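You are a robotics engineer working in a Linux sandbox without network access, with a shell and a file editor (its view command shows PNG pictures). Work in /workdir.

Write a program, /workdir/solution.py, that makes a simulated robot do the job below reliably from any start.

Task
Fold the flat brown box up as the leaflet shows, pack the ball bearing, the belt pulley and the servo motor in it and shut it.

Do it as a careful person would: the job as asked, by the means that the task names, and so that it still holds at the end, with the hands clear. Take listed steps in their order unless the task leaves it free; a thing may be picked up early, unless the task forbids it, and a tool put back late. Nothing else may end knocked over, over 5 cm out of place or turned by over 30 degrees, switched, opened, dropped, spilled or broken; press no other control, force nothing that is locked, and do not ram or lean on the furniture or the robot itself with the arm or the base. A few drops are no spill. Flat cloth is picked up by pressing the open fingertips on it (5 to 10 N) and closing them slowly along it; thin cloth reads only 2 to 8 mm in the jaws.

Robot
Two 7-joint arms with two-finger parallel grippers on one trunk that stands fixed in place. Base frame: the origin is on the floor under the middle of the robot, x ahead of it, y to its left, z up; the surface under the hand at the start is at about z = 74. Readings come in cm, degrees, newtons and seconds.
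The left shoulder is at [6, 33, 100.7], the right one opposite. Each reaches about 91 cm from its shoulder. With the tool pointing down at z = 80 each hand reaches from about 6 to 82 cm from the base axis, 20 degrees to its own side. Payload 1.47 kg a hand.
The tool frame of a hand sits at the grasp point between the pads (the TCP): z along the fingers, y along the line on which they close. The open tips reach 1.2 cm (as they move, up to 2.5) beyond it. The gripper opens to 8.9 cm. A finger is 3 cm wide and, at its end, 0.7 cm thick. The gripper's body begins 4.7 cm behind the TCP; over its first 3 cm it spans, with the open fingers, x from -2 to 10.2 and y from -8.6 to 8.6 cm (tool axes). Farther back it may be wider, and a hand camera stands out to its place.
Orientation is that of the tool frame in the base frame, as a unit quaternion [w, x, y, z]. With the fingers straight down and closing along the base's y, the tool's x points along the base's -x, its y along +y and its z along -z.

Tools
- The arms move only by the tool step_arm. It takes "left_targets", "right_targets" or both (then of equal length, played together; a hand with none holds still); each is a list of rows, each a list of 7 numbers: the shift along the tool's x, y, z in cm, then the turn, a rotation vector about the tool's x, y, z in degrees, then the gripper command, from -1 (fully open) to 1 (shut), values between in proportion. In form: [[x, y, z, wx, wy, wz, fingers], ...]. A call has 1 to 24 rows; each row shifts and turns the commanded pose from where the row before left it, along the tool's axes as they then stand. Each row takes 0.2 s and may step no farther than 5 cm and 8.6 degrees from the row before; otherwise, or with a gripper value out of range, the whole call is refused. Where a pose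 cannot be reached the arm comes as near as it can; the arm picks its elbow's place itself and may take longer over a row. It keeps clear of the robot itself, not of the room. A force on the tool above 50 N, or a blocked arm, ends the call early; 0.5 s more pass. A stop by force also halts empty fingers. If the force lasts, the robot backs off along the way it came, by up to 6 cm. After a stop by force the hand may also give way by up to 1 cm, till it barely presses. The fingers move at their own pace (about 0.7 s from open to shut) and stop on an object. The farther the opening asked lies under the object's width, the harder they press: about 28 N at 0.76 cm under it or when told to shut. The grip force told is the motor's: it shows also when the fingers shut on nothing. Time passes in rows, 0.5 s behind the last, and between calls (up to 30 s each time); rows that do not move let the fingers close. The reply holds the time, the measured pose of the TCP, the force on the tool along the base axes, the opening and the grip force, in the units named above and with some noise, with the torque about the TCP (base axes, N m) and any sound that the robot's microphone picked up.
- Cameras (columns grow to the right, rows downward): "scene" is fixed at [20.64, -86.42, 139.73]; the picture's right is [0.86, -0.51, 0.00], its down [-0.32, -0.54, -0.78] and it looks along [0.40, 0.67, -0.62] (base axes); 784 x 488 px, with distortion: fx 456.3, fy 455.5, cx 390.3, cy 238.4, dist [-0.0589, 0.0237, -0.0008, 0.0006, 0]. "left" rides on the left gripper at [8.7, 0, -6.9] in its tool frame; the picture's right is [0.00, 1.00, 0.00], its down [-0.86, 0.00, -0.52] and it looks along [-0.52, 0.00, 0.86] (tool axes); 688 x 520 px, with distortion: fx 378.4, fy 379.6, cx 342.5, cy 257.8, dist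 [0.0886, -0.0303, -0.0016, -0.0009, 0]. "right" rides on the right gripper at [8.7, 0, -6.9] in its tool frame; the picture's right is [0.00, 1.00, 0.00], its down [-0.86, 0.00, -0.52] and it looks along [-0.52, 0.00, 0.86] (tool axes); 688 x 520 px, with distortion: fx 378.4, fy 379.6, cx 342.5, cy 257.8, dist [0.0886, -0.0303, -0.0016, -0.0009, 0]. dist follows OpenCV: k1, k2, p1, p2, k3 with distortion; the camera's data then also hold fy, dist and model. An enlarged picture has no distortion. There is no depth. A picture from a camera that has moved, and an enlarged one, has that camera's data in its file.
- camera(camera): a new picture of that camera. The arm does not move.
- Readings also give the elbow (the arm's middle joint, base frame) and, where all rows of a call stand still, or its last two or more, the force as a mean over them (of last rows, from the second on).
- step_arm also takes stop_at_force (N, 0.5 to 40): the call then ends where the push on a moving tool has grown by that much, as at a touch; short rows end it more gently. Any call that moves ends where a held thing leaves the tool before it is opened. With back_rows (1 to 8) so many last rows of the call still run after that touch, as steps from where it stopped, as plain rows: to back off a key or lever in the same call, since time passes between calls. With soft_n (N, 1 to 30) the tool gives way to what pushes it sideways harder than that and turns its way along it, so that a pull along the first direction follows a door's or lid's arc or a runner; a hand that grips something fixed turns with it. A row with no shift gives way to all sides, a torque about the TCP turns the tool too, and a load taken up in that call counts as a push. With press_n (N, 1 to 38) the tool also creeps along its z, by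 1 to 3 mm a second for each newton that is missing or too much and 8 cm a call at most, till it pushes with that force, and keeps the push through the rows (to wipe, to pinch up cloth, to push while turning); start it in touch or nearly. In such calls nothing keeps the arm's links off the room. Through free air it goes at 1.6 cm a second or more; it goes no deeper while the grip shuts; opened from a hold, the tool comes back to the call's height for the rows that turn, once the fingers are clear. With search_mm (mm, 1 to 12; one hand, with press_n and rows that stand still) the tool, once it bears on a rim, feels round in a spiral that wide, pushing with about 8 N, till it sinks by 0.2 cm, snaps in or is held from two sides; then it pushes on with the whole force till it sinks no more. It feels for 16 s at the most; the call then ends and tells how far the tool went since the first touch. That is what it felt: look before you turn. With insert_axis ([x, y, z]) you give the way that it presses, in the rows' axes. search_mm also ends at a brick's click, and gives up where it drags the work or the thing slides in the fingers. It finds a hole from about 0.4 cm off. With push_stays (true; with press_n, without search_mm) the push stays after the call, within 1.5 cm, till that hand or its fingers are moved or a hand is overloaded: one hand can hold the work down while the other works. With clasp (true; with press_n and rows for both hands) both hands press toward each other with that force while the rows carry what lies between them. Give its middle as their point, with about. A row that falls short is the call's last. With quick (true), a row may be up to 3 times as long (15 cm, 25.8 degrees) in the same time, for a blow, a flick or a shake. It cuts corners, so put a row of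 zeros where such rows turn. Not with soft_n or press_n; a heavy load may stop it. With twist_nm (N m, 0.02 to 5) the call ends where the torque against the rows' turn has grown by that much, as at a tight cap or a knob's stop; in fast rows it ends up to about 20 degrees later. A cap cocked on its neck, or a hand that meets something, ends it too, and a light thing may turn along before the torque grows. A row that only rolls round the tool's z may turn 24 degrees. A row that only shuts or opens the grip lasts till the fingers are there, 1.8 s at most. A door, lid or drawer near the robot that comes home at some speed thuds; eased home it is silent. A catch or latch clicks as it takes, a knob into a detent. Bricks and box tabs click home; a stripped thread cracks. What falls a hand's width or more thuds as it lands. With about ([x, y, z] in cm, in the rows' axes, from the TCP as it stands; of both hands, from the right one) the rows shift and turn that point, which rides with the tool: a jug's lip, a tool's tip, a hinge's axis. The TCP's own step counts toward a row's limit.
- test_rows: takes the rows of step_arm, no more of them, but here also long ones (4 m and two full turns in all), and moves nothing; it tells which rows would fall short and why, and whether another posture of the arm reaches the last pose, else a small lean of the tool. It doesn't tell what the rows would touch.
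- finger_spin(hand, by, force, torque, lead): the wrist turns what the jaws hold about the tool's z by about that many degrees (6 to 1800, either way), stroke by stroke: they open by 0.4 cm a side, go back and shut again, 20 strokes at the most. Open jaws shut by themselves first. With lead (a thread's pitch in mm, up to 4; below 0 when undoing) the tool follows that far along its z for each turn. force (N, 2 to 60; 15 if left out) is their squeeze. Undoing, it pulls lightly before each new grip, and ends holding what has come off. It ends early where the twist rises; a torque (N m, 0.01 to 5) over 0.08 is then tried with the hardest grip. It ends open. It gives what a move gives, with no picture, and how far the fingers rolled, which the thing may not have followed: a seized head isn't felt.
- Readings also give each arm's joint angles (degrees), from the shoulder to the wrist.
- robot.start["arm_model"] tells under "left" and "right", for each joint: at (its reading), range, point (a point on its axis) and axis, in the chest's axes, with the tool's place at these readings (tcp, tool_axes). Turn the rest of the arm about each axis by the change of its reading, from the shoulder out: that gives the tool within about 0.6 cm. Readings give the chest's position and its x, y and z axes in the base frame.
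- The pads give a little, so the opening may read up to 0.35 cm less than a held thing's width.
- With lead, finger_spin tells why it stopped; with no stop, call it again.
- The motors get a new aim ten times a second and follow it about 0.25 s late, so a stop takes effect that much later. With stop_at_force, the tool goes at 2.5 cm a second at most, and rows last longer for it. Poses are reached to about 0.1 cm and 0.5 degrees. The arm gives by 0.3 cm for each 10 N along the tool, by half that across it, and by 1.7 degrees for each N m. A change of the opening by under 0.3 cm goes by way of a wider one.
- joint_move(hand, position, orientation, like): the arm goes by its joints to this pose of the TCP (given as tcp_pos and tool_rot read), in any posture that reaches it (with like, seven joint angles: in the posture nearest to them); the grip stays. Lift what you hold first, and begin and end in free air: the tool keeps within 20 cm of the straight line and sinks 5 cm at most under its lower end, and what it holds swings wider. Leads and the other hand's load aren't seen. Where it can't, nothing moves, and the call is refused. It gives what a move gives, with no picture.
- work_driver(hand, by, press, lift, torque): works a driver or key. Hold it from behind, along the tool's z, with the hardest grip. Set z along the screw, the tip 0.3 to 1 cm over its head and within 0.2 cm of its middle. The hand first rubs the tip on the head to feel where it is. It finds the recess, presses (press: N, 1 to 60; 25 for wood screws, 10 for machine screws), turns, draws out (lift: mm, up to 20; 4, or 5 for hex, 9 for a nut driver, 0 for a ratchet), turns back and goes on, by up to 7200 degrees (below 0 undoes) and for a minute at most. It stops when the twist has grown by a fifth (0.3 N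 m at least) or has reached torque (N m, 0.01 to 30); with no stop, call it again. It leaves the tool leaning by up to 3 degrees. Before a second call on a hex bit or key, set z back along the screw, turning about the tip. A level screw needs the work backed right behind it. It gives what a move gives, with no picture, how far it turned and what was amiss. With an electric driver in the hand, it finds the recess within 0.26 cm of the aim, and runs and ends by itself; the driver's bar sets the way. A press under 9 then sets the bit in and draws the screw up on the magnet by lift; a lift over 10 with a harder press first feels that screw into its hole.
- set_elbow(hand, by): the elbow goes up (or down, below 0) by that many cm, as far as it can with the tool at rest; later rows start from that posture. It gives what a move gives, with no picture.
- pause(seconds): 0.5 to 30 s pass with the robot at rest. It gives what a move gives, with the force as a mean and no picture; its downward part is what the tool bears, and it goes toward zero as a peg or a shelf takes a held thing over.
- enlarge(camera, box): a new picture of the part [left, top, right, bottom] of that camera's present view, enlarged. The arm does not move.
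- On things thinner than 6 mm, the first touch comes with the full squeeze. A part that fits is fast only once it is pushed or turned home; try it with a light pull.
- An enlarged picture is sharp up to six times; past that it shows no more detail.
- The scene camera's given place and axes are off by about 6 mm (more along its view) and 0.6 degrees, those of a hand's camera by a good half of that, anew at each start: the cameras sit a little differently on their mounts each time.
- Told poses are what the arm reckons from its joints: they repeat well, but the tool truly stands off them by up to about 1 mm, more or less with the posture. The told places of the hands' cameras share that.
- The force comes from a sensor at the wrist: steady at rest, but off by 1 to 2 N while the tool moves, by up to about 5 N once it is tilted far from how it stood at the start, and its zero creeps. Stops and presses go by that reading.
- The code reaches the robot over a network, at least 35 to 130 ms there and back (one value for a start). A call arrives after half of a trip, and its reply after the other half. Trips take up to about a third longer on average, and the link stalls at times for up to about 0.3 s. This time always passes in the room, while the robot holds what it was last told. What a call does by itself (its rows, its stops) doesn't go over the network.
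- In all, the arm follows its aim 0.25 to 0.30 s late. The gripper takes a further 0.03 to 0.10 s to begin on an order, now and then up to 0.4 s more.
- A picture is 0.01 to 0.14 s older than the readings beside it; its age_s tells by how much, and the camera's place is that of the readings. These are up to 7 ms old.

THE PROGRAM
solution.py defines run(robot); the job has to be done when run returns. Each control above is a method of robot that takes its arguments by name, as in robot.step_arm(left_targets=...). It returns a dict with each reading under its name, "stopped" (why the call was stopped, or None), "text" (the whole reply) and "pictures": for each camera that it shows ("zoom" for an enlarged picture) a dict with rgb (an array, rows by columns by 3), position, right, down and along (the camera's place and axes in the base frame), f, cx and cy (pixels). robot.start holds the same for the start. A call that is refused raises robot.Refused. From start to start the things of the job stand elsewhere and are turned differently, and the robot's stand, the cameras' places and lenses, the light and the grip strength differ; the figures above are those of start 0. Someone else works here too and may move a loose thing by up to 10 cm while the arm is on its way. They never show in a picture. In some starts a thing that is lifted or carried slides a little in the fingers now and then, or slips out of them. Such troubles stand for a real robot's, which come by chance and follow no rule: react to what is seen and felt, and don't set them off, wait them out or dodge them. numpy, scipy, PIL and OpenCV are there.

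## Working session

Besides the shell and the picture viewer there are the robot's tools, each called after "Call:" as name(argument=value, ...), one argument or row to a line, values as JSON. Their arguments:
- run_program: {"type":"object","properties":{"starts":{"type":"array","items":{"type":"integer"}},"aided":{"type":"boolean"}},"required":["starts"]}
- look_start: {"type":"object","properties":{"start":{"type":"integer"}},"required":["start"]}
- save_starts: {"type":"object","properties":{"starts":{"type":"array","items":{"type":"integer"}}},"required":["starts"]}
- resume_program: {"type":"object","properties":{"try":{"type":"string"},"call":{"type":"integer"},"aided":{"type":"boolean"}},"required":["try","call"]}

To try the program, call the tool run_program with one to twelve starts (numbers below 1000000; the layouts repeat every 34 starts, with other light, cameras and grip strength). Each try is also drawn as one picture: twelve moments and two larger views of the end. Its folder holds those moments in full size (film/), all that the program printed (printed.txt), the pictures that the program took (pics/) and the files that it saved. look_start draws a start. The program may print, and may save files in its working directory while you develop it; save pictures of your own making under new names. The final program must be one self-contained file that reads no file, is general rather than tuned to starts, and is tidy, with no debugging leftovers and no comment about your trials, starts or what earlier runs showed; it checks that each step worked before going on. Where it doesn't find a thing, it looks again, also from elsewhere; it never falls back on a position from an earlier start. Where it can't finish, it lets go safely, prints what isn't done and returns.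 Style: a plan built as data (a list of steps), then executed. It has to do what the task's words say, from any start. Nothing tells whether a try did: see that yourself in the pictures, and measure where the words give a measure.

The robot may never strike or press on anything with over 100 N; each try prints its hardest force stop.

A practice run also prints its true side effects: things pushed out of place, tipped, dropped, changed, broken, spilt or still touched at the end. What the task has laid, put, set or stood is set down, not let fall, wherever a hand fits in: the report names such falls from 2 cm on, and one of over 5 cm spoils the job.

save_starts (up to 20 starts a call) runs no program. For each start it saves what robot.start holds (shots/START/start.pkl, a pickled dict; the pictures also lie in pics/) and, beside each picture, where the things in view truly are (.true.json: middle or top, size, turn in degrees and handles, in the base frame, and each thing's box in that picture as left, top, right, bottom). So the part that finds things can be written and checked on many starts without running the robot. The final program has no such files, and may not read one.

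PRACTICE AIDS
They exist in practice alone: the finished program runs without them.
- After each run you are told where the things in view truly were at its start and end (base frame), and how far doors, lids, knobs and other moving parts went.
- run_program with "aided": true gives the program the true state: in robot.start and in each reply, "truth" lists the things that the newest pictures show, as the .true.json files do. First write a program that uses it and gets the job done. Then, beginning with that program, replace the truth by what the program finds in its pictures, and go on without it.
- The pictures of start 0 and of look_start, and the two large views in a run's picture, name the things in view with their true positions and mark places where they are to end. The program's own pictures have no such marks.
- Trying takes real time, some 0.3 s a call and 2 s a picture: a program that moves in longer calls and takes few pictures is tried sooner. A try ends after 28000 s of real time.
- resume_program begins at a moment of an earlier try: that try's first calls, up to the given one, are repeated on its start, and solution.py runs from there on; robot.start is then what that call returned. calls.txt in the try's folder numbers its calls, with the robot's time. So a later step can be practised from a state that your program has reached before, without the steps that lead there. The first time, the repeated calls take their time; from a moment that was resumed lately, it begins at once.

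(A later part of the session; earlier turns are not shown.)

```bash
cd /workdir; ls; wc -l src/*; cat src/a_motion.py
```

```text
dev
geo.py
lg
mk.sh
pics
runs
shots
sm
solution.py
src
src_049
src_062
start0
summ.py
v
  227 src/a_motion.py
  244 src/b_sight.py
  329 src/c_fold.py
  115 src/d_pack.py
  142 src/e_plan.py
   85 src/z_dev.py
 1142 total
import re
from collections import namedtuple
from contextlib import suppress
from functools import partial

import cv2
import numpy as np
from scipy.spatial.transform import Rotation

HANDS = ("left", "right")
SHOULDERS = {"left": np.array([6.0, 33.0, 100.7]), "right": np.array([6.0, -33.0, 100.7])}
TABLE = 74.0
JAW_SPAN = 8.9
PAD = 1.5  # half a finger's width
REACH = 69.5  # level distance from a shoulder at which the wrist still moves freely
GIVE = 0.038  # cm that a hand strays outward for each newton it presses down
UP = np.array([0.0, 0.0, 1.0])


class Failed(Exception):
    """A step could not be done."""


def turn(axis, degrees):
    """Rotation matrix for a turn about an axis."""
    axis = np.asarray(axis, float)
    return cv2.Rodrigues(np.radians(degrees) * axis / np.linalg.norm(axis))[0]


def heading(degrees):
    """Level unit vector."""
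    return np.array([np.cos(np.radians(degrees)), np.sin(np.radians(degrees)), 0.0])


def down(yaw=0.0, lean=0.0, toward=0.0):
    """Tool pointing down, its camera toward `yaw`, its wrist leaning by `lean` toward `toward`."""
    return turn(heading(toward + 90), lean) @ turn(UP, yaw) @ np.diag([1.0, -1.0, -1.0])


def finger_length(opening):
    """How far the fingertips stand out beyond the TCP."""
    return np.sqrt(5.5 ** 2 - (opening / 2 - 0.85) ** 2) - 3.0


def outward(hand, aim):
    """Level direction from a hand's shoulder to an aim."""
    way = (aim.tcp - SHOULDERS[hand]) * [1, 1, 0]
    return way / np.linalg.norm(way)


def bearing_of(vector):
    return np.degrees(np.arctan2(vector[1], vector[0]))


def wrist_bend(hand, aim):
    """How far the wrist is turned from having the camera on the side away from the shoulder."""
    return (bearing_of(aim.rot[:, 0]) - bearing_of(outward(hand, aim)) + 180) % 360 - 180


def wrist_turn(hand, aim):
    """The tool's yaw, counted so that the wrist never has to turn the camera through the direction of its shoulder."""
    return bearing_of(outward(hand, aim)) + wrist_bend(hand, aim)


def arm_line(hand, aim):
    """Points along an arm as seen from above, from its shoulder to its wrist."""
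    return np.linspace(SHOULDERS[hand], aim.tip - 27 * aim.rot[:, 2], 30)[:, :2]


def in_reach(hand, aim):
    line = arm_line(hand, aim)
    return np.linalg.norm(line[-1] - line[0]) <= REACH


def arm_gap(aims):
    """How near the two arms come to each other, as seen from above."""
    left, right = (arm_line(hand, aims[hand]) for hand in HANDS)
    return np.linalg.norm(left[:, None] - right, axis=-1).min()


class Aim:
    """A pose of a hand, given by the point between its fingertips, and the opening of its jaws."""

    def __init__(self, tip, rot, opening=0.0):
        self.tip, self.rot, self.opening = np.asarray(tip, float), rot, opening
        self.tcp = self.tip - finger_length(opening) * rot[:, 2]

    @classmethod
    def at_tcp(cls, tcp, rot, opening):
        return cls(tcp + finger_length(opening) * rot[:, 2], rot, opening)

    def shifted(self, by):
        return Aim(self.tip + by, self.rot, self.opening)

    def raised(self, by):
        return self.shifted(by * UP)

    def opened(self, opening):
        return Aim(self.tip, self.rot, opening)


class Arms:
    """Moves the hands along paths of aims and keeps track of what they were last told."""

    def __init__(self, robot):
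        self.robot, self.reply = robot, robot.start
        self.told, self.opening, self.clicks = {}, {}, 0
        for hand in HANDS:
            self.told[hand] = self.pose(hand)
            self.opening[hand] = self.width(hand) if self.width(hand) > 0.4 else 0.0

    def pose(self, hand):
        w, x, y, z = self.reply[hand + "_tool_rot"]
        return np.array(self.reply[hand + "_tcp_pos"], float), Rotation.from_quat([x, y, z, w]).as_matrix()

    def width(self, hand):
        return self.reply[hand + "_width"]

    def force(self, hand):
        return np.array(self.reply.get(hand + "_mean force", self.reply[hand + "_wrist_force"]), float)

    def here(self, hand):
        """Where the hand is, as an aim."""
        return Aim.at_tcp(*self.pose(hand), self.opening[hand])

    def call(self, control, **arguments):
        self.reply = getattr(self.robot, control)(**arguments)
        self.clicks += sum(line.count("click") for line in self.reply["text"].splitlines() if line.startswith("heard"))
        trace(self, control, arguments)
        return self.reply

    def divide(self, paths, step, swing):
        """Cuts the paths into equally many aims, each within a row's reach of the one before."""
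        stops = {hand: [] for hand in paths}
        last = {hand: self.told[hand] for hand in paths}
        for index in range(max(map(len, paths.values()))):
            aims = {hand: path[min(index, len(path) - 1)] for hand, path in paths.items()}
            shifts = {hand: aim.tcp - last[hand][0] for hand, aim in aims.items()}
            turns = {hand: Rotation.from_matrix(last[hand][1].T @ aim.rot).as_rotvec() for hand, aim in aims.items()}
            count = int(np.ceil(max(max(np.linalg.norm(shifts[hand]) / step, np.degrees(np.linalg.norm(turns[hand])) / swing)
                                    for hand in aims) - 1e-6)) or 1
            for hand, aim in aims.items():
                for share in np.linspace(0, 1, count + 1)[1:]:
                    rot = last[hand][1] @ Rotation.from_rotvec(share * turns[hand]).as_matrix()
                    stops[hand].append(Aim.at_tcp(last[hand][0] + share * shifts[hand], rot, aim.opening))
                last[hand] = aim.tcp, aim.rot
        return stops

    def rows(self, hand, aims):
        rows, (tcp, rot) = [], self.told[hand]
        for aim in aims:
            spin = Rotation.from_matrix(rot.T @ aim.rot).as_rotvec(degrees=True)
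            rows.append([float(value) for value in (*(rot.T @ (aim.tcp - tcp)), *spin, 1 - 2 * aim.opening / JAW_SPAN)])
            tcp, rot = aim.tcp, aim.rot
        return rows

    def move(self, paths, step=4.0, swing=8.0, free=False, carrying=False, **options):
        """Plays one path a hand, together. Returns the stop by touch, if one was asked for and came."""
        paths = {hand: path if isinstance(path, list) else [path] for hand, path in paths.items()}
        while all(paths.values()):
            paths = self.divide(paths, step, swing)
            done = min(24, *map(len, paths.values()))
            reply = self.call("step_arm", **{hand + "_targets": self.rows(hand, path[:done]) for hand, path in paths.items()},
                              **options)
            stopped = reply["stopped"]
            if any(float(short) > 0.6 for short in re.findall(r"short by ([\d.]+) cm", reply["text"])):
                self.told = {hand: self.pose(hand) for hand in HANDS}
                raise Failed("a hand can't reach where it should")
            emptied = re.search(r"row (\d+).*left the tool", stopped or "")
            if emptied:
                done = min(done, int(emptied.group(1)))
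            for hand, path in paths.items():
                adrift = stopped or "out of reach" in reply["text"] or "press_n" in options or (free and done == len(path))
                self.opening[hand] = path[done - 1].opening
                self.told[hand] = self.pose(hand) if adrift else (path[done - 1].tcp, path[done - 1].rot)
            if stopped and not emptied and "stop_at_force" in options and "limit" not in stopped:
                return stopped
            if stopped and (carrying or not emptied):
                self.told = {hand: self.pose(hand) for hand in HANDS}
                raise Failed(stopped)
            paths = {hand: path[done:] for hand, path in paths.items()}
        return None

    def swing_to(self, hand, aim):
        """Goes through free air by the joints, into a posture with the elbow up."""
        side, azimuth = 1 if hand == "left" else -1, bearing_of(outward(hand, aim))
        like = [-side * azimuth, 10, 0, 110, 0, 60, side * wrist_bend(hand, aim)]
        x, y, z, w = Rotation.from_matrix(aim.rot).as_quat()
        self.call("joint_move", hand=hand, position=[float(value) for value in aim.tcp],
                  orientation=[float(w), float(x), float(y), float(z)], like=[float(value) for value in like])
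        self.told[hand] = self.pose(hand)

    def touch(self, hand, aim, force=3.0, step=0.15):
        """Creeps toward the aim. Returns where the hand met something, or None."""
        stopped = self.move({hand: aim}, step=step, stop_at_force=force)
        return self.here(hand) if stopped else None

    def press(self, hand, force, tug=(0, 0, 0)):
        """From a touch, presses straight down until the hand is next moved, straining sideways by `tug` cm more."""
        aim = Aim.at_tcp(*self.told[hand], self.opening[hand]).shifted(np.asarray(tug, float))
        self.move({hand: [aim] * 4}, step=0.25, press_n=force, push_stays=True,
                  insert_axis=[float(value) for value in aim.rot.T @ -UP])

    def rise(self, hand, by):
        """Lifts the hand straight up into free air."""
        self.told[hand] = self.pose(hand)
        self.move({hand: self.here(hand).raised(by)}, step=2.5, free=True)

    def route(self, hand, aim, height):
        """A path at a safe height to above the aim, the wrist turning the way that its joint allows."""
        start = self.here(hand)
        twist = wrist_turn(hand, aim) - wrist_turn(hand, start)
        tilt = Rotation.from_matrix(turn(UP, -twist) @ aim.rot @ start.rot.T).as_rotvec()
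        first, last = (end.raised(max(0.0, TABLE + height - end.tip[2])) for end in (start, aim))
        count = int(max(abs(twist) / 40, 1)) + 1
        return [Aim(first.tip + share * (last.tip - first.tip),
                    turn(UP, share * twist) @ Rotation.from_rotvec(share * tilt).as_matrix() @ start.rot, aim.opening)
                for share in np.linspace(0, 1, count + 1)]

    def travel(self, hand, aim, height=10, carrying=False):
        """Takes the hand through free air to above its aim, and then carefully down."""
        self.told[hand] = self.pose(hand)
        path = self.route(hand, aim, height)
        self.move({hand: path}, free=True, carrying=carrying)
        lower = path[-1].tip[2] > aim.tip[2] + 0.01
        if lower and self.move({hand: aim}, step=2.0, free=True, carrying=carrying, stop_at_force=8):
            raise Failed(f"the {hand} hand met something on its way down")
```

```bash
cd /workdir; cat src/b_sight.py
```

```text
# The blank, in its own frame: x across it, y from the middle of the floor toward the front wall.
CARD = 0.3
HALF_X, HALF_Y, WALL = 10.15, 8.65, 5.32
EAR_Y = 8.33
SIDES = {-1: "near", 1: "far"}
ENDS = {-1: "back", 1: "front"}


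def both_ways(half):
    return half + [(-x, y) for x, y in reversed(half)]


def cut_blank():
    """Each panel's parent and outline. The outline's last and first corner lie on its crease."""
    panels = {
        "floor": (None, both_ways([(HALF_X, -HALF_Y), (HALF_X, 8.75)])),
        "front wall": ("floor", both_ways([(10.25, 8.75), (10.25, 14.05)])),
        "wall top": ("front wall", both_ways([(9.9, 14.05), (9.9, 14.75)])),
        "inner wall": ("wall top", both_ways([(9.85, 14.75), (9.53, 19.82)])),
        "back wall": ("floor", both_ways([(10.15, -HALF_Y), (10.15, -13.96)])),
        "lid": ("back wall", both_ways([(9.68, -13.96), (9.68, -30.24)])),
        "flap": ("lid", both_ways([(9.25, -30.24), (8.05, -34.7)]))}
    for side, name in SIDES.items():
        wing = [(9.68, -14.5), (11.05, -15.05), (12.55, -16.4), (14.18, -19.3), (14.18, -27.85), (9.68, -29.65)]
        wall = [(HALF_X, -EAR_Y), (HALF_X + WALL, -EAR_Y), (HALF_X + WALL, EAR_Y), (HALF_X, EAR_Y)]
        ear = [(10.4, EAR_Y), (10.4, 14.32), (14.3, 14.32), (15.28, 12.3), (15.28, EAR_Y)]
        panels[f"{name} wing"] = "lid", [(side * x, y) for x, y in wing]
        panels[f"{name} side"] = "floor", [(side * x, y) for x, y in wall]
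        for end, place in ENDS.items():
            panels[f"{name} {place} ear"] = f"{name} side", [(side * x, end * y) for x, y in ear]
    return {name: hinged(parent, np.array([(x, y, CARD / 2) for x, y in outline])) for name, (parent, outline) in panels.items()}


def hinged(parent, outline):
    """A panel with the axis about which it folds up."""
    axis = outline[0] - outline[-1]
    return parent, outline, axis * np.sign(np.cross(axis, outline[1] - outline[0])[2])


def rim_weights(corners):
    own, following = np.eye(corners), np.roll(np.eye(corners), -1, 0)
    rim = np.linspace(0.92 * own + 0.08 * following, 0.08 * own + 0.92 * following, RIM_COUNT, axis=1).reshape(-1, corners)
    return rim, 0.9 * rim + 0.1 / corners


PANELS = cut_blank()
RIM_COUNT = 10
RIM = {name: rim_weights(len(outline)) for name, (_, outline, _) in PANELS.items()}
Rim = namedtuple("Rim", "index normals ends share")


class Box:
    """Where the box stands, and by how much each panel is folded up."""

    def __init__(self, x, y, yaw, folds=()):
        self.origin, self.yaw, self.rot = np.array([x, y, TABLE]), yaw, turn(UP, yaw)
        self.folds = {**dict.fromkeys(PANELS, 0.0), **dict(folds)}

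    def world(self, points):
        return self.origin + np.asarray(points, float) @ self.rot.T

    def local(self, points):
        return (np.asarray(points, float) - self.origin) @ self.rot

    def aim(self, point, rot, opening=0.0):
        return Aim(self.world(point), self.rot @ rot, opening)

    def folded(self, folds):
        return Box(*self.origin[:2], self.yaw, {**self.folds, **folds})

    def slabs(self):
        """Each panel's outline as it stands, once on either face of the card."""
        frames, slabs = {None: (self.rot, self.origin)}, {}
        for name, (parent, outline, axis) in PANELS.items():
            fold, (rot, shift) = turn(axis, self.folds[name]), frames[parent]
            frames[name] = rot, shift = rot @ fold, rot @ (outline[0] - fold @ outline[0]) + shift
            slabs[name] = (outline + [[CARD / 2 * UP], [-CARD / 2 * UP]]) @ rot.T + shift
        return slabs


class Grid:
    """A raster on the table: rows run along x, columns along y."""

    def __init__(self, low, high, cell):
        self.low, self.cell = np.array(low, float), cell
        x, y = np.meshgrid(*(np.arange(first, last, cell) for first, last in zip(low, high)), indexing="ij")
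        self.points = np.stack([x, y, np.full_like(x, TABLE)], -1)

    def peak(self, scores):
        index = np.unravel_index(np.argmax(scores), scores.shape)
        return self.points[index], scores[index]


DESK = Grid((10, -75), (96, 52), 0.5)
CAMERA_PLACE, CAMERA_AXIS = np.array([8.7, 0, -6.9]), np.array([-0.52, 0, 0.86])  # in the tool's axes
MOUNT_DOUBT = np.array([0.35, 0.35, 0.35, 0.35, 0.35, 0.35])  # cm and degrees by which a camera may sit off its told place
FINGER_IN_VIEW = np.array([(0.19, 0.6), (0.29, 0.6), (0.5, 0.9), (0.5, 1), (0.23, 1), (0.17, 0.72)])


class Camera:
    """What is known of a hand's camera: how it sits on its mount, and in what colour it shows the table's wood."""

    def __init__(self):
        self.mount, self.wood = np.zeros(6), None


class View:
    """An undistorted picture from a hand's camera, taken with the jaws wide open.

    `tint` holds how red, how yellow and how light each pixel is, measured from the wood; `card` runs from -1 (no) to 1 (yes)."""

    def __init__(self, picture, camera):
        self.told, self.mount = picture, camera.mount
        self.lens = np.array([[picture["f"], 0, picture["cx"]], [0, picture["fy"], picture["cy"]], [0, 0, 1]])
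        height, width = picture["rgb"].shape[:2]
        clear = np.ones((height, width), np.float32)
        for side in (-1, 1):
            cv2.fillPoly(clear, [np.int32((FINGER_IN_VIEW * [side, 1] + [0.5, 0]) * [width, height])], 0)
        rgb, clear = (cv2.undistort(layer, self.lens, np.array(picture["dist"], float)) for layer in (np.float32(picture["rgb"]), clear))
        self.clear = np.float32(cv2.erode(clear, np.ones((3, 3))) > 0.99)
        red, green, blue = cv2.split(np.log(cv2.GaussianBlur(rgb, (0, 0), 0.7) + 4))
        tint = np.dstack([red - green, green - blue, green])
        if camera.wood is None:
            light = tint[(self.clear > 0) & (green > np.median(green))]
            warm = light[light[:, 1] > np.percentile(light[:, 1], 80) - 0.12]
            camera.wood = np.median(warm[warm[:, 2] > np.percentile(warm[:, 2], 75)], 0)
        self.tint = tint - camera.wood
        self.card = np.clip(np.minimum(self.tint[..., 0] / 0.04 - 1, 2 * (self.tint[..., 2] + 1.9)), -1, 1) * self.clear

    def eye(self, mount=None):
        """Place and axes of the camera, corrected by a shift and a turn in its own axes."""
        mount = self.mount if mount is None else mount
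        axes = np.array([self.told[key] for key in ("right", "down", "along")], float).T
        return self.told["position"] + axes @ mount[:3], axes @ cv2.Rodrigues(np.radians(mount[3:]))[0]

    def project(self, points, mount=None):
        """Column and row at which points show."""
        position, axes = self.eye(mount)
        rays = (points - position) @ axes @ self.lens.T
        return rays[..., :2] / np.maximum(rays[..., 2:], 0.1)

    def from_above(self, layer, grid, height=0.0):
        """One of the picture's layers, laid onto a level plane over the table."""
        return sample(layer, self.project(grid.points + height * UP))

    def silhouette(self, box):
        return painted([self.project(slab) for slab in box.slabs().values()], self.card.shape)


def sample(layer, pixels):
    return cv2.remap(layer, np.float32(pixels), None, cv2.INTER_LINEAR)


def painted(shapes, size):
    """A mask of convex shapes."""
    mask = np.zeros(size, np.uint8)
    for corners in shapes:
        cv2.fillConvexPoly(mask, cv2.convexHull(np.int32(np.round(corners.reshape(-1, 2) * 16))), 1, shift=4)
    return mask


def bare_table(views):
    """Where the raster shows wood or card, rather than the floor, paper or other things."""
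    votes = 0
    for view in views:
        warm = (view.tint[..., 1] > -0.11) & (view.tint[..., 2] > -0.7)
        votes = votes + view.from_above(np.where(warm, view.clear, -view.clear), DESK)
    return cv2.morphologyEx(np.uint8(votes > 0), cv2.MORPH_CLOSE, np.ones((3, 3))) > 0


def locate(views, box, yaws):
    """Searches the whole table for the shape that the box, as it is folded, covers in the pictures."""
    card = np.clip(sum(view.from_above(view.card, DESK) for view in views), -1, 1)
    eye, half, found = views[0].eye()[0], 90, []
    for yaw in yaws:
        shadows = [eye + (slab - eye) * (eye[2] - TABLE) / (eye[2] - slab[..., 2:])
                   for slab in Box(*box.origin[:2], yaw, box.folds).slabs().values()]
        shape = painted([(shadow - box.origin)[..., 1::-1] / DESK.cell + half for shadow in shadows], (2 * half + 1,) * 2)
        at, score = DESK.peak(cv2.filter2D(card, -1, np.float32(2.0 * shape - cv2.dilate(shape, np.ones((9, 9)))), borderType=cv2.BORDER_CONSTANT))
        found.append((score, *at[:2], yaw))
    return Box(*max(found)[1:], box.folds)


def scan_folds(views, box, expected):
    """Tries each panel in question at all angles. Where the pictures can't tell, it keeps to the expected one."""
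    def merit(name, angle):
        tried = box.folded({name: angle})
        return sum(cv2.sumElems(view.card * view.silhouette(tried))[0] for view in views) - 1.5 * abs(angle - expected[name])

    for name in 2 * [name for name in PANELS if name in expected]:
        box = box.folded({name: max([box.folds[name], *range(0, 112, 5)], key=partial(merit, name))})
    return box


def rim_points(box):
    """Points along the edges of all panels, on either face, and for each a point a little further inside its panel."""
    slabs = box.slabs()
    points, inner = (np.concatenate([RIM[name][layer] @ slabs[name] for name in PANELS], 1) for layer in (0, 1))
    return points, inner.mean(0)


def measure_rim(view, box, reach):
    """Follows the box's outline in a picture. Returns which rim points show, their normals, and where the card truly ends."""
    points, inner = rim_points(box)
    pixels = view.project(points)
    along = np.gradient(pixels.mean(0).reshape(-1, RIM_COUNT, 2), axis=1).reshape(-1, 2)
    normals = along[:, ::-1] * [1, -1] / (np.linalg.norm(along, axis=1, keepdims=True) + 1e-9)
    normals *= np.sign(np.sum(normals * (pixels.mean(0) - view.project(inner)), 1, keepdims=True))
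    face = np.argmax(np.sum(pixels * normals, -1), 0)
    pixels = pixels[face, np.arange(len(face))]
    across = pixels[:, None] + np.arange(-reach, reach + 1)[:, None] * normals[:, None]
    card, clear, model = (sample(np.float32(layer), across) for layer in (view.card, view.clear, view.silhouette(box)))
    shown = (clear.min(1) > 0.99) & (model[:, reach + 2:].max(1) < 0.5) & (model[:, :reach - 1].min(1) > 0.5)
    found = shown & (card[:, :2].mean(1) > 0.3) & (card[:, -2:].mean(1) < -0.3)
    ends = np.sum(pixels * normals, 1) + card.sum(1) / 2
    return Rim((face[found], np.flatnonzero(found)), normals[found], ends[found], found.sum() / max(shown.sum(), 1))


def adjust(views, box, calibrate=False):
    """Fits the box's pose and folds to its outline in the pictures, and if asked the camera's mount as well."""
    names, mount = list(PANELS)[1:], views[0].mount
    start = state = np.array([*box.origin[:2], box.yaw, *(box.folds[name] for name in names), *mount])
    doubt = np.array([10, 10, 20, *(1.0 if box.folds[name] == 0 else 6 for name in names), *MOUNT_DOUBT * (1 if calibrate else 1e-3)])

    def boxed(state):
        return Box(*state[:3], zip(names, state[3:-6]))

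    def misses(state, rims):
        points = rim_points(boxed(state))[0]
        return np.concatenate([np.sum(view.project(points[rim.index], state[-6:]) * rim.normals, 1) - rim.ends
                               for view, rim in zip(views, rims)])

    for reach in (10, 10, 7, 5, 5):
        rims = [measure_rim(view, boxed(state), reach) for view in views]
        miss = misses(state, rims)
        slopes = np.stack([misses(state + 0.01 * step, rims) - miss for step in np.diag(doubt)], 1) / 0.01
        weighted = slopes.T * 0.2 / (1 + (4 * miss / reach) ** 2)
        state = state - doubt * np.linalg.solve(weighted @ slopes + np.eye(len(state)), weighted @ miss + (state - start) / doubt)
        mount[:] = state[-6:]
    return boxed(state), rims, miss


Part = namedtuple("Part", "at yaw")
```

```bash
cd /workdir; cat src/c_fold.py
```

```text
def between(keys, counts):
    """Rows of numbers that run evenly from each key to the next."""
    keys = np.array(keys, float)
    return [first + share * (last - first) for first, last, count in zip(keys, keys[1:], counts)
            for share in np.linspace(0, 1, count + 1)[1:]]


def land(job, hand, point, rot, height=10):
    """Sets the shut fingers down on the card."""
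    aim = job.box.aim([*point, CARD], rot)
    job.arms.travel(hand, aim.raised(1.0), height)
    touched = job.arms.touch(hand, aim.raised(-0.9))
    if touched is None:
        raise Failed("the card isn't under the fingers")
    return touched


def hold(job, hand, point, rot, force, pull=(0, 0, 0), height=10):
    """Holds the card down, straining by `pull` against what the other hand is about to do."""
    touched = land(job, hand, point, rot, height)
    job.arms.press(hand, force, job.box.rot @ pull - GIVE * force * outward(hand, touched))


def let_go(job, hand, opening=3.0):
    aim = job.arms.here(hand).opened(opening)
    job.arms.move({hand: [aim] * 3 + [aim.raised(9)]}, step=2.5, free=True)


def drag_blank(job):
    """Draws the flat blank toward the work place with one fingertip, which slips over it by about two fifths of the way."""
    box = job.box
    way = job.place.origin - box.origin
    way *= min(1.0, 12 / np.linalg.norm(way)) / 0.6
    start = np.array([0, -7, 0]) - 0.2 * way @ box.rot
    hand, idle = sorted(HANDS, key=lambda hand: np.linalg.norm(box.world(start) - SHOULDERS[hand]))
    azimuth = bearing_of(box.world(start) - SHOULDERS[hand]) - box.yaw
    rest(job, idle)
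    touched = land(job, hand, start[:2], down(azimuth, 25, azimuth + 180))
    job.arms.press(hand, 8)
    job.arms.move({hand: touched.shifted(way)}, step=0.9, press_n=8, insert_axis=[float(v) for v in touched.rot.T @ -UP])
    job.arms.rise(hand, 10)
    job.box = Box(*(box.origin + 0.6 * way)[:2], box.yaw, box.folds)


def stands_at(box, place):
    return np.linalg.norm(box.origin - place.origin) < 2.0 and abs(box.yaw - place.yaw) < 5


def on_the_way(box, place):
    """Poses in short steps from where the box stands to a place."""
    count = int(max(np.linalg.norm(place.origin - box.origin), abs(place.yaw - box.yaw) / 2)) + 2
    return [Box(*row, box.folds) for row in np.linspace([*box.origin[:2], box.yaw], [*place.origin[:2], place.yaw], count)]


def carry_box(job, side, place):
    """Takes a raised side between the jaws and slides the box by it."""
    lean = turn([0, 1, 0], side * np.clip(77 - job.box.folds[f"{SIDES[side]} side"], 0, 15))
    poses = on_the_way(job.box, place)
    path = min(([pose.aim([side * HALF_X, 0, CARD / 2] + lean @ [0, -3, WALL - 2.0], lean @ down(yaw)) for pose in poses]
                for yaw in (-90, 90)), key=lambda path: max(abs(wrist_bend("right", aim)) for aim in path))
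    job.arms.travel("right", path[0].opened(5), job.headroom)
    job.arms.move({"right": path[:1] * 4})
    if not 0.1 < job.arms.width("right") < 0.8:
        raise Failed("the side isn't between the jaws")
    job.arms.move({"right": path})
    job.box = poses[-1]
    let_go(job, "right", 4)


class Crease:
    """A crease that lies on the table, with the panel beyond it, as met by the narrow side of the shut fingers."""

    def __init__(self, box, hinge, outward, length, yaw=None):
        self.box, self.hinge, self.out, self.length = box, np.array([*hinge, 0.0]), heading(outward), length
        self.along, self.rot = heading(outward + 90), down(outward if yaw is None else yaw)

    def aim(self, out, height, along=0.0):
        return self.box.aim(self.hinge + (out + PAD) * self.out + along * self.along + height * UP, self.rot)

    def out_of(self, aim):
        return (self.box.local(aim.tip) - self.hinge) @ self.out - PAD

    def on_panel(self, angle, overlap, along=0.0):
        """The fingers against the outside of the panel, reaching `overlap` down from its edge."""
        c, s = np.cos(np.radians(angle)), np.sin(np.radians(angle))
        if angle <= 90:
            return self.aim(self.length * c + CARD / 2 * s, max(0.2, CARD / 2 * (1 - c) + self.length * s - overlap), along)
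        return self.aim((self.length - overlap) * c + CARD / 2 * s, CARD / 2 * (1 - c) + (self.length - overlap) * s, along)


def feel_edge(job, hand, crease):
    """Finds a flat panel's edge by touch and corrects the crease's place. Returns the height at which to push on it."""
    arms, edge = job.arms, crease.length
    arms.travel(hand, crease.aim(edge + 0.8, 0.6), 3)
    on_table = arms.touch(hand, crease.aim(edge + 0.8, -0.4))
    table = on_table.tip[2] - TABLE if on_table else -0.05
    arms.move({hand: [crease.aim(edge + 0.8, table + 0.3), crease.aim(edge + 0.8, table + 0.1)]})
    touched = arms.touch(hand, crease.aim(edge - 0.8, table + 0.1), force=4, step=0.1)
    if touched is None:
        raise Failed("the edge of the card isn't there")
    crease.hinge += (crease.out_of(touched) - edge) * crease.out
    if not on_table:  # the panel overhangs the table, and the fingers may reach lower
        arms.move({hand: crease.aim(edge + 0.25, 0.2)})
        on_table = arms.touch(hand, crease.aim(edge + 0.25, -0.6))
        table = on_table.tip[2] - TABLE if on_table else -0.5
    return table


def lift_edge(job, hand, crease, push, top, release=True):
    """Pushes on the edge of a flat panel and carries it up by friction. Returns whether it came along."""
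    arms, edge = job.arms, crease.length
    out = job.box.rot @ crease.out
    table = feel_edge(job, hand, crease)
    sunk = table - 0.1 - 0.02 * push * out @ outward(hand, arms.here(hand))
    bite = push / 25
    arms.move({hand: [crease.aim(edge + 0.2, table + 0.05)] + [crease.aim(edge + 0.15, table - 0.08)] * 2
               + [crease.aim(edge - bite / 2, (table - 0.1 + sunk) / 2)] + [crease.aim(edge - bite, sunk)] * 3})
    bite += np.clip((push - arms.force(hand) @ out) / 15, 0, 0.8)
    arms.move({hand: [crease.aim(edge - bite, sunk)] * 3})
    for first in range(0, top, 12):
        angles = np.radians(first + np.array([4, 8, 12, 12, 12]))
        arms.move({hand: [crease.aim((edge - bite) * np.cos(a), sunk + (edge - bite) * np.sin(a)) for a in angles]})
        felt = arms.force(hand) @ (out * np.cos(angles[-1]) + UP * np.sin(angles[-1]))
        if felt < 2.5:
            break
        bite += np.clip((push - felt) / 20, -0.3, 0.3)
    if release:
        high = arms.here(hand).tip[2] - TABLE
        arms.move({hand: [crease.aim(edge + 1.1, high), crease.aim(edge + 1.1, 0.3)]}, step=1.0, free=True)
    return felt >= 2.5


def start_fold(job, hand, crease, push, top=48):
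    """Gives a flat panel a first bend, so that a finger fits under its edge."""
    if not any(lift_edge(job, hand, crease, push * share, top) for share in (1.0, 1.15, 0.85)):
        raise Failed("the panel didn't come up")


def sweep(job, hand, crease, peak, slide=0.0):
    """Pushes a lifted panel over to `peak` degrees, sliding along it away from the other hand, and lets it come back."""
    out = job.box.rot @ crease.out
    path = [crease.on_panel(a, np.interp(a, [10, 60], [0.7, 1.2]), np.interp(a, [60, 120], [0, slide]))
            .shifted(-np.interp(a, [35, 75], [0.7, 0]) * out) for a in np.linspace(10, peak, 22)]
    job.arms.move({hand: path[:1] + path + path[-1:]})
    back = [crease.on_panel(a, 1.2, slide) for a in np.arange(min(peak, 180) - 13, 60, -15)]
    job.arms.move({hand: back + [back[-1].raised(7)]}, free=True)


Roles = namedtuple("Roles", "worker holder crease slide point rot")


def roles_for_side(box, side):
    """Which hand folds a side and which holds the floor, so that both reach and the arms stay apart; None if they can't."""
    way, choices = 0 if side > 0 else 180, []
    for worker, holder, flip in (("right", "left", 1), ("left", "right", -1)):
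        azimuth = bearing_of(box.world([side * 16, 0, 0]) - SHOULDERS[worker]) - box.yaw
        crease = Crease(box, [side * HALF_X, 0], way, WALL, azimuth + np.clip((way - azimuth + 180) % 360 - 180, -160, 160))
        roles = Roles(worker, holder, crease, -5 * side * flip, (-0.25 - 1.25 * side, 2.5 * flip), down(20 * flip, 20, 110 * flip))
        holding = box.aim([*roles.point, 0], roles.rot)
        working = crease.aim(WALL + 0.8, 0), crease.on_panel(153, 1.2, roles.slide)
        gap = min(arm_gap({worker: aim, holder: holding}) for aim in working)
        if gap > 12 and in_reach(holder, holding) and all(in_reach(worker, aim) for aim in working):
            choices.append((min(gap, 14), worker == "right", roles))
    return max(choices)[2] if choices else None


def fold_side(job, side):
    arms, roles = job.arms, roles_for_side(job.box, side)
    if roles is None:
        raise Failed("the side is out of reach")
    if roles.holder == "right":
        arms.travel("right", job.box.aim([0, -14, 12], roles.rot))
    arms.travel(roles.worker, roles.crease.aim(WALL + 0.8, 3))
    hold(job, roles.holder, roles.point, roles.rot, 33, 0.75 * roles.crease.out)
    if job.box.folds[f"{SIDES[side]} side"] < 9:
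        start_fold(job, roles.worker, roles.crease, 16)
    sweep(job, roles.worker, roles.crease, 153, roles.slide)
    arms.rise(roles.holder, 10)


def fold_ear(job, hand, side, end):
    """Takes an ear by its top edge and rolls it round its crease, far enough for it to spring back to square."""
    arms, box = job.arms, job.box
    lean = turn([0, 1, 0], 5 * side)
    foot = np.array([side * HALF_X, end * EAR_Y, CARD / 2])

    def at(angle, opening=0.0, height=WALL - 1.7):
        roll = lean @ turn(UP, side * end * angle)
        return box.aim(foot + roll @ [0, end * 4.2, height], roll @ down(-90 * side * end), opening)

    arms.travel(hand, at(0, 5))
    arms.move({hand: [at(0)] * 4})
    arms.move({hand: [at(angle) for angle in np.linspace(0, 152, 20)] + [at(152)] * 2})
    arms.move({hand: [at(angle) for angle in np.linspace(152, 82, 10)] + [at(82, 2)] * 3 + [at(82, 2, 12)]}, step=2.5, free=True)


def fold_ears(job):
    job.arms.travel("right", job.box.aim([5, -14, 12], down(0)))
    hold(job, "left", [-3, 12.5], down(20, 25, 110), 10)
    for side, end in ((1, 1), (1, -1), (-1, -1)):
        fold_ear(job, "right", side, end)
    hold(job, "right", [2, -5], down(0, 25, -90), 10)
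    job.arms.rise("left", 10)
    fold_ear(job, "left", -1, 1)
    job.arms.rise("right", 12)


def lift_front(job):
    arms, box = job.arms, job.box
    arms.travel("left", box.aim([0, 21, 10], down(90)))
    hold(job, "right", [0, -3], down(0, 28, -90), 26, [0, 0.4, 0])
    if box.folds["front wall"] + box.folds["wall top"] < 9:
        start_fold(job, "left", Crease(box, [0, HALF_Y + WALL], 90, 5.74), 10.5, 60)
    sweep(job, "left", Crease(box, [0, HALF_Y], 90, 11.05), 116)
    arms.rise("right", 11)


def roll_front(job):
    """One finger rolls the front wall over the ears while the other keeps the near side upright, then backs the wall."""
    arms, box = job.arms, job.box

    def at(x, y, z, opening, lean, yaw):
        rot = down(yaw, lean, yaw + 90)
        return box.aim([x, y + PAD * np.sin(np.radians(yaw)), z] - rot[:, 1] * opening / 2, rot, opening)

    def astride(lean, opening=0.0, height=0.7, y=8.2):
        return box.aim([-5.5, y, height], down(0, lean, 90), opening)

    latched = arms.clicks + 2
    far_side = box.aim([HALF_X, -2, 2.2], down(-90))
    arms.travel("right", far_side.opened(5).shifted(box.rot @ [0.7, 0, 0]))
    arms.move({"right": [far_side] * 5})
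    keys = [(-4.9, 18.0, 5.2, 8.6, 0, 90), (-4.9, 16.0, 5.2, 8.6, 0, 90),
            (-4.9, 12.3, 7.4, 8.6, 20, 90), (-4.9, 7.0, 8.2, 8.6, 28, 90), (-2.5, 7.0, 8.2, 8.6, 28, 90), (-2.4, 5.4, 7.3, 8.6, 25, 90),
            (-2.5, 4.4, 6.3, 8.6, 23, 90), (-2.9, 4.1, 5.0, 8.6, 22, 90), (-5.5, 4.0, 4.8, 8.6, 22, 90), (-5.5, 3.6, 4.8, 8.6, 24, 45),
            (-5.5, 3.9, 4.8, 8.6, 25, 0), (-5.5, 4.6, 4.5, 5.1, 30, 0), (-5.5, 5.1, 3.9, 4.4, 28, 0), (-5.5, 5.4, 2.7, 3.8, 20, 0),
            (-5.5, 5.6, 1.6, 3.5, 10, 0), (-5.5, 5.8, 0.5, 3.3, 0, 0)]
    arms.travel("left", at(*keys[0]), 13)
    path = [at(*row) for row in between(keys, [2, 5, 6, 3, 3, 3, 4, 3, 6, 6, 7, 2, 2, 2, 2])]
    for first, last in zip([0,16,26,35,41,48,50,52,54],[16,26,35,41,48,50,52,54,56]):
        arms.move({"left": path[first:last]})
    arms.move({"left": [astride(0, 2.5, 0.6, 7.7)] * 2 + [astride(0, 1.5, 0.6, 8.0)] * 2 + [astride(0)] * 4})
    for _ in range(3):
        if arms.clicks >= latched:
            break
        arms.move({"left": [astride(lean, 0, 0.7 + lean / 30) for lean in (3, 6, 9, 12, 12)]})
        arms.move({"left": [astride(lean) for lean in (8, 4, 0, -4, -4, 0, 0)]})
    arms.move({"left": [astride(0, 3)] * 3 + [astride(0, 3, 7.5)] + [astride(0, 0, 7.5)] * 2}, free=True)
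    for x in (0, 9):
        if arms.clicks < latched:
            arms.move({"left": astride(0, 0, 7.5).shifted(box.rot @ [x, 0, 0])})
            arms.touch("left", astride(0, 0, 4.5).shifted(box.rot @ [x, 0, 0]), force=6)
            arms.rise("left", 2)
    arms.rise("left", 6)
    let_go(job, "right")


def raise_back(job):
    """Creases the back wall, by tipping the tray up while the lid is held on the table."""
    arms, box = job.arms, job.box
    crease = Crease(box, [0, -HALF_Y], 90, 2 * HALF_Y + CARD / 2)
    arms.travel("left", crease.aim(crease.length + 0.8, 8))
    hold(job, "right", [0, -27], down(0, 30, -90), 20, [0, 0.3, 0])
    lift_edge(job, "left", crease, 7, 24, False)
    path = [crease.on_panel(a, np.interp(a, [24, 50], [0.3, 1.2])).shifted(box.rot @ [0, np.interp(a, [24, 50], [-0.3, 0]), 0])
            for a in np.linspace(26, 88, 16)]
    arms.move({"left": path[:4]})
    arms.move({"left": path[4:8]})
    arms.move({"left": path[8:]})
    arms.move({"left": [crease.on_panel(a, 1.2) for a in np.linspace(85, 15, 13)]})


def crease_lid(job):
    arms, box = job.arms, job.box
    raise_back(job)
    hold(job, "left", [0, -18.5], down(20, 30, 115), 30, height=16)
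    arms.rise("right", 8)
    pull = np.zeros(3)
    for crease, push, peak, slide in ((Crease(box, [9.68, -21.5], 0, 4.42), 14, 185, -4.5),
                                      (Crease(box, [0, -30.24], -90, 4.46), 16, 115, 0),
                                      (Crease(box, [-9.68, -21.5], 180, 4.42), 14, 185, 4.5)):
        if slide > 0:
            arms.travel("right", box.aim([-15, -35, 10], down(-135)))
        arms.travel("right", crease.aim(crease.length + 0.8, 3))
        arms.press("left", 30, box.rot @ (0.65 * crease.out - pull))
        pull = 0.65 * crease.out
        start_fold(job, "right", crease, push)
        sweep(job, "right", crease, peak, slide)
    arms.travel("right", box.aim([-15, -40, 18], down(-135)))
    arms.press("left", 30, box.rot @ -pull)
    arms.move({"left": arms.here("left").raised(10)}, step=0.8, free=True)


def shut_lid(job):
    arms, box = job.arms, job.box
    hinge = np.array([0, -HALF_Y, 5.46])

    def on_lid(back, lid, reach):
        swung = turn([1, 0, 0], -back - lid)
        point = [0, -HALF_Y, CARD / 2] + turn([1, 0, 0], -back) @ [0, -5.31, 0] + swung @ [0, -reach, -CARD / 2]
        rot = down(-90, 35, -90)
        side = 1 if back + lid < 145 else -1
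        return box.aim(point + side * PAD * (rot[:, 0] - swung[:, 1]), rot)

    def at_flap(slope):
        edge = hinge + turn([1, 0, 0], 26) @ [0, 16.28, 0] + turn([1, 0, 0], -slope) @ [0, 4.5, 0]
        return box.aim([0, edge[1] + 0.15 + PAD, max(6.0, edge[2] - 2.0)], down(90))

    stop = box.aim([0, 8.9, 5.7], down(90, 20, 90))
    arms.travel("left", stop.raised(0.8))
    arms.touch("left", stop.raised(-0.6))
    arms.press("left", 8, -GIVE * 8 * outward("left", stop))
    arms.travel("right", on_lid(14, 0, 12.7).shifted(box.rot @ [0, -6, 0]), 18)
    keys = [(14, 0, 12.7), (90, 0, 12.7), (90, 20, 12), (90, 48, 7), (90, 52, 7)]
    arms.move({"right": [on_lid(*row) for row in keys[:1] + between(keys, [14, 5, 8, 1])]})
    arms.rise("left", 3)
    arms.move({"left": box.aim([0, 14.5, 8.5], down(90))})
    arms.move({"right": [on_lid(90, lid, 7) for lid in np.linspace(52, 64, 5)]})
    arms.move({"left": [at_flap(slope) for slope in np.linspace(15, 76, 12)]})
    arms.move({"right": [on_lid(90, lid, 7) for lid in np.linspace(64, 76, 4)]})
    arms.move({"right": [on_lid(90, lid, 7) for lid in np.linspace(76, 86, 4)]})
    arms.move({"left": [box.aim([0, 10.5, 6.6], down(90)), box.aim([0, 10.5, 11], down(90))]})
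    arms.rise("right", 10)
    arms.travel("right", box.aim([0, -22, 16], down(-90)))
    arms.move({"left": [box.aim([0, 5.5, 11], down(90))]})
    arms.touch("left", box.aim([0, 5.5, 5.3], down(90)), force=12, step=0.4)
    arms.rise("left", 8)
```

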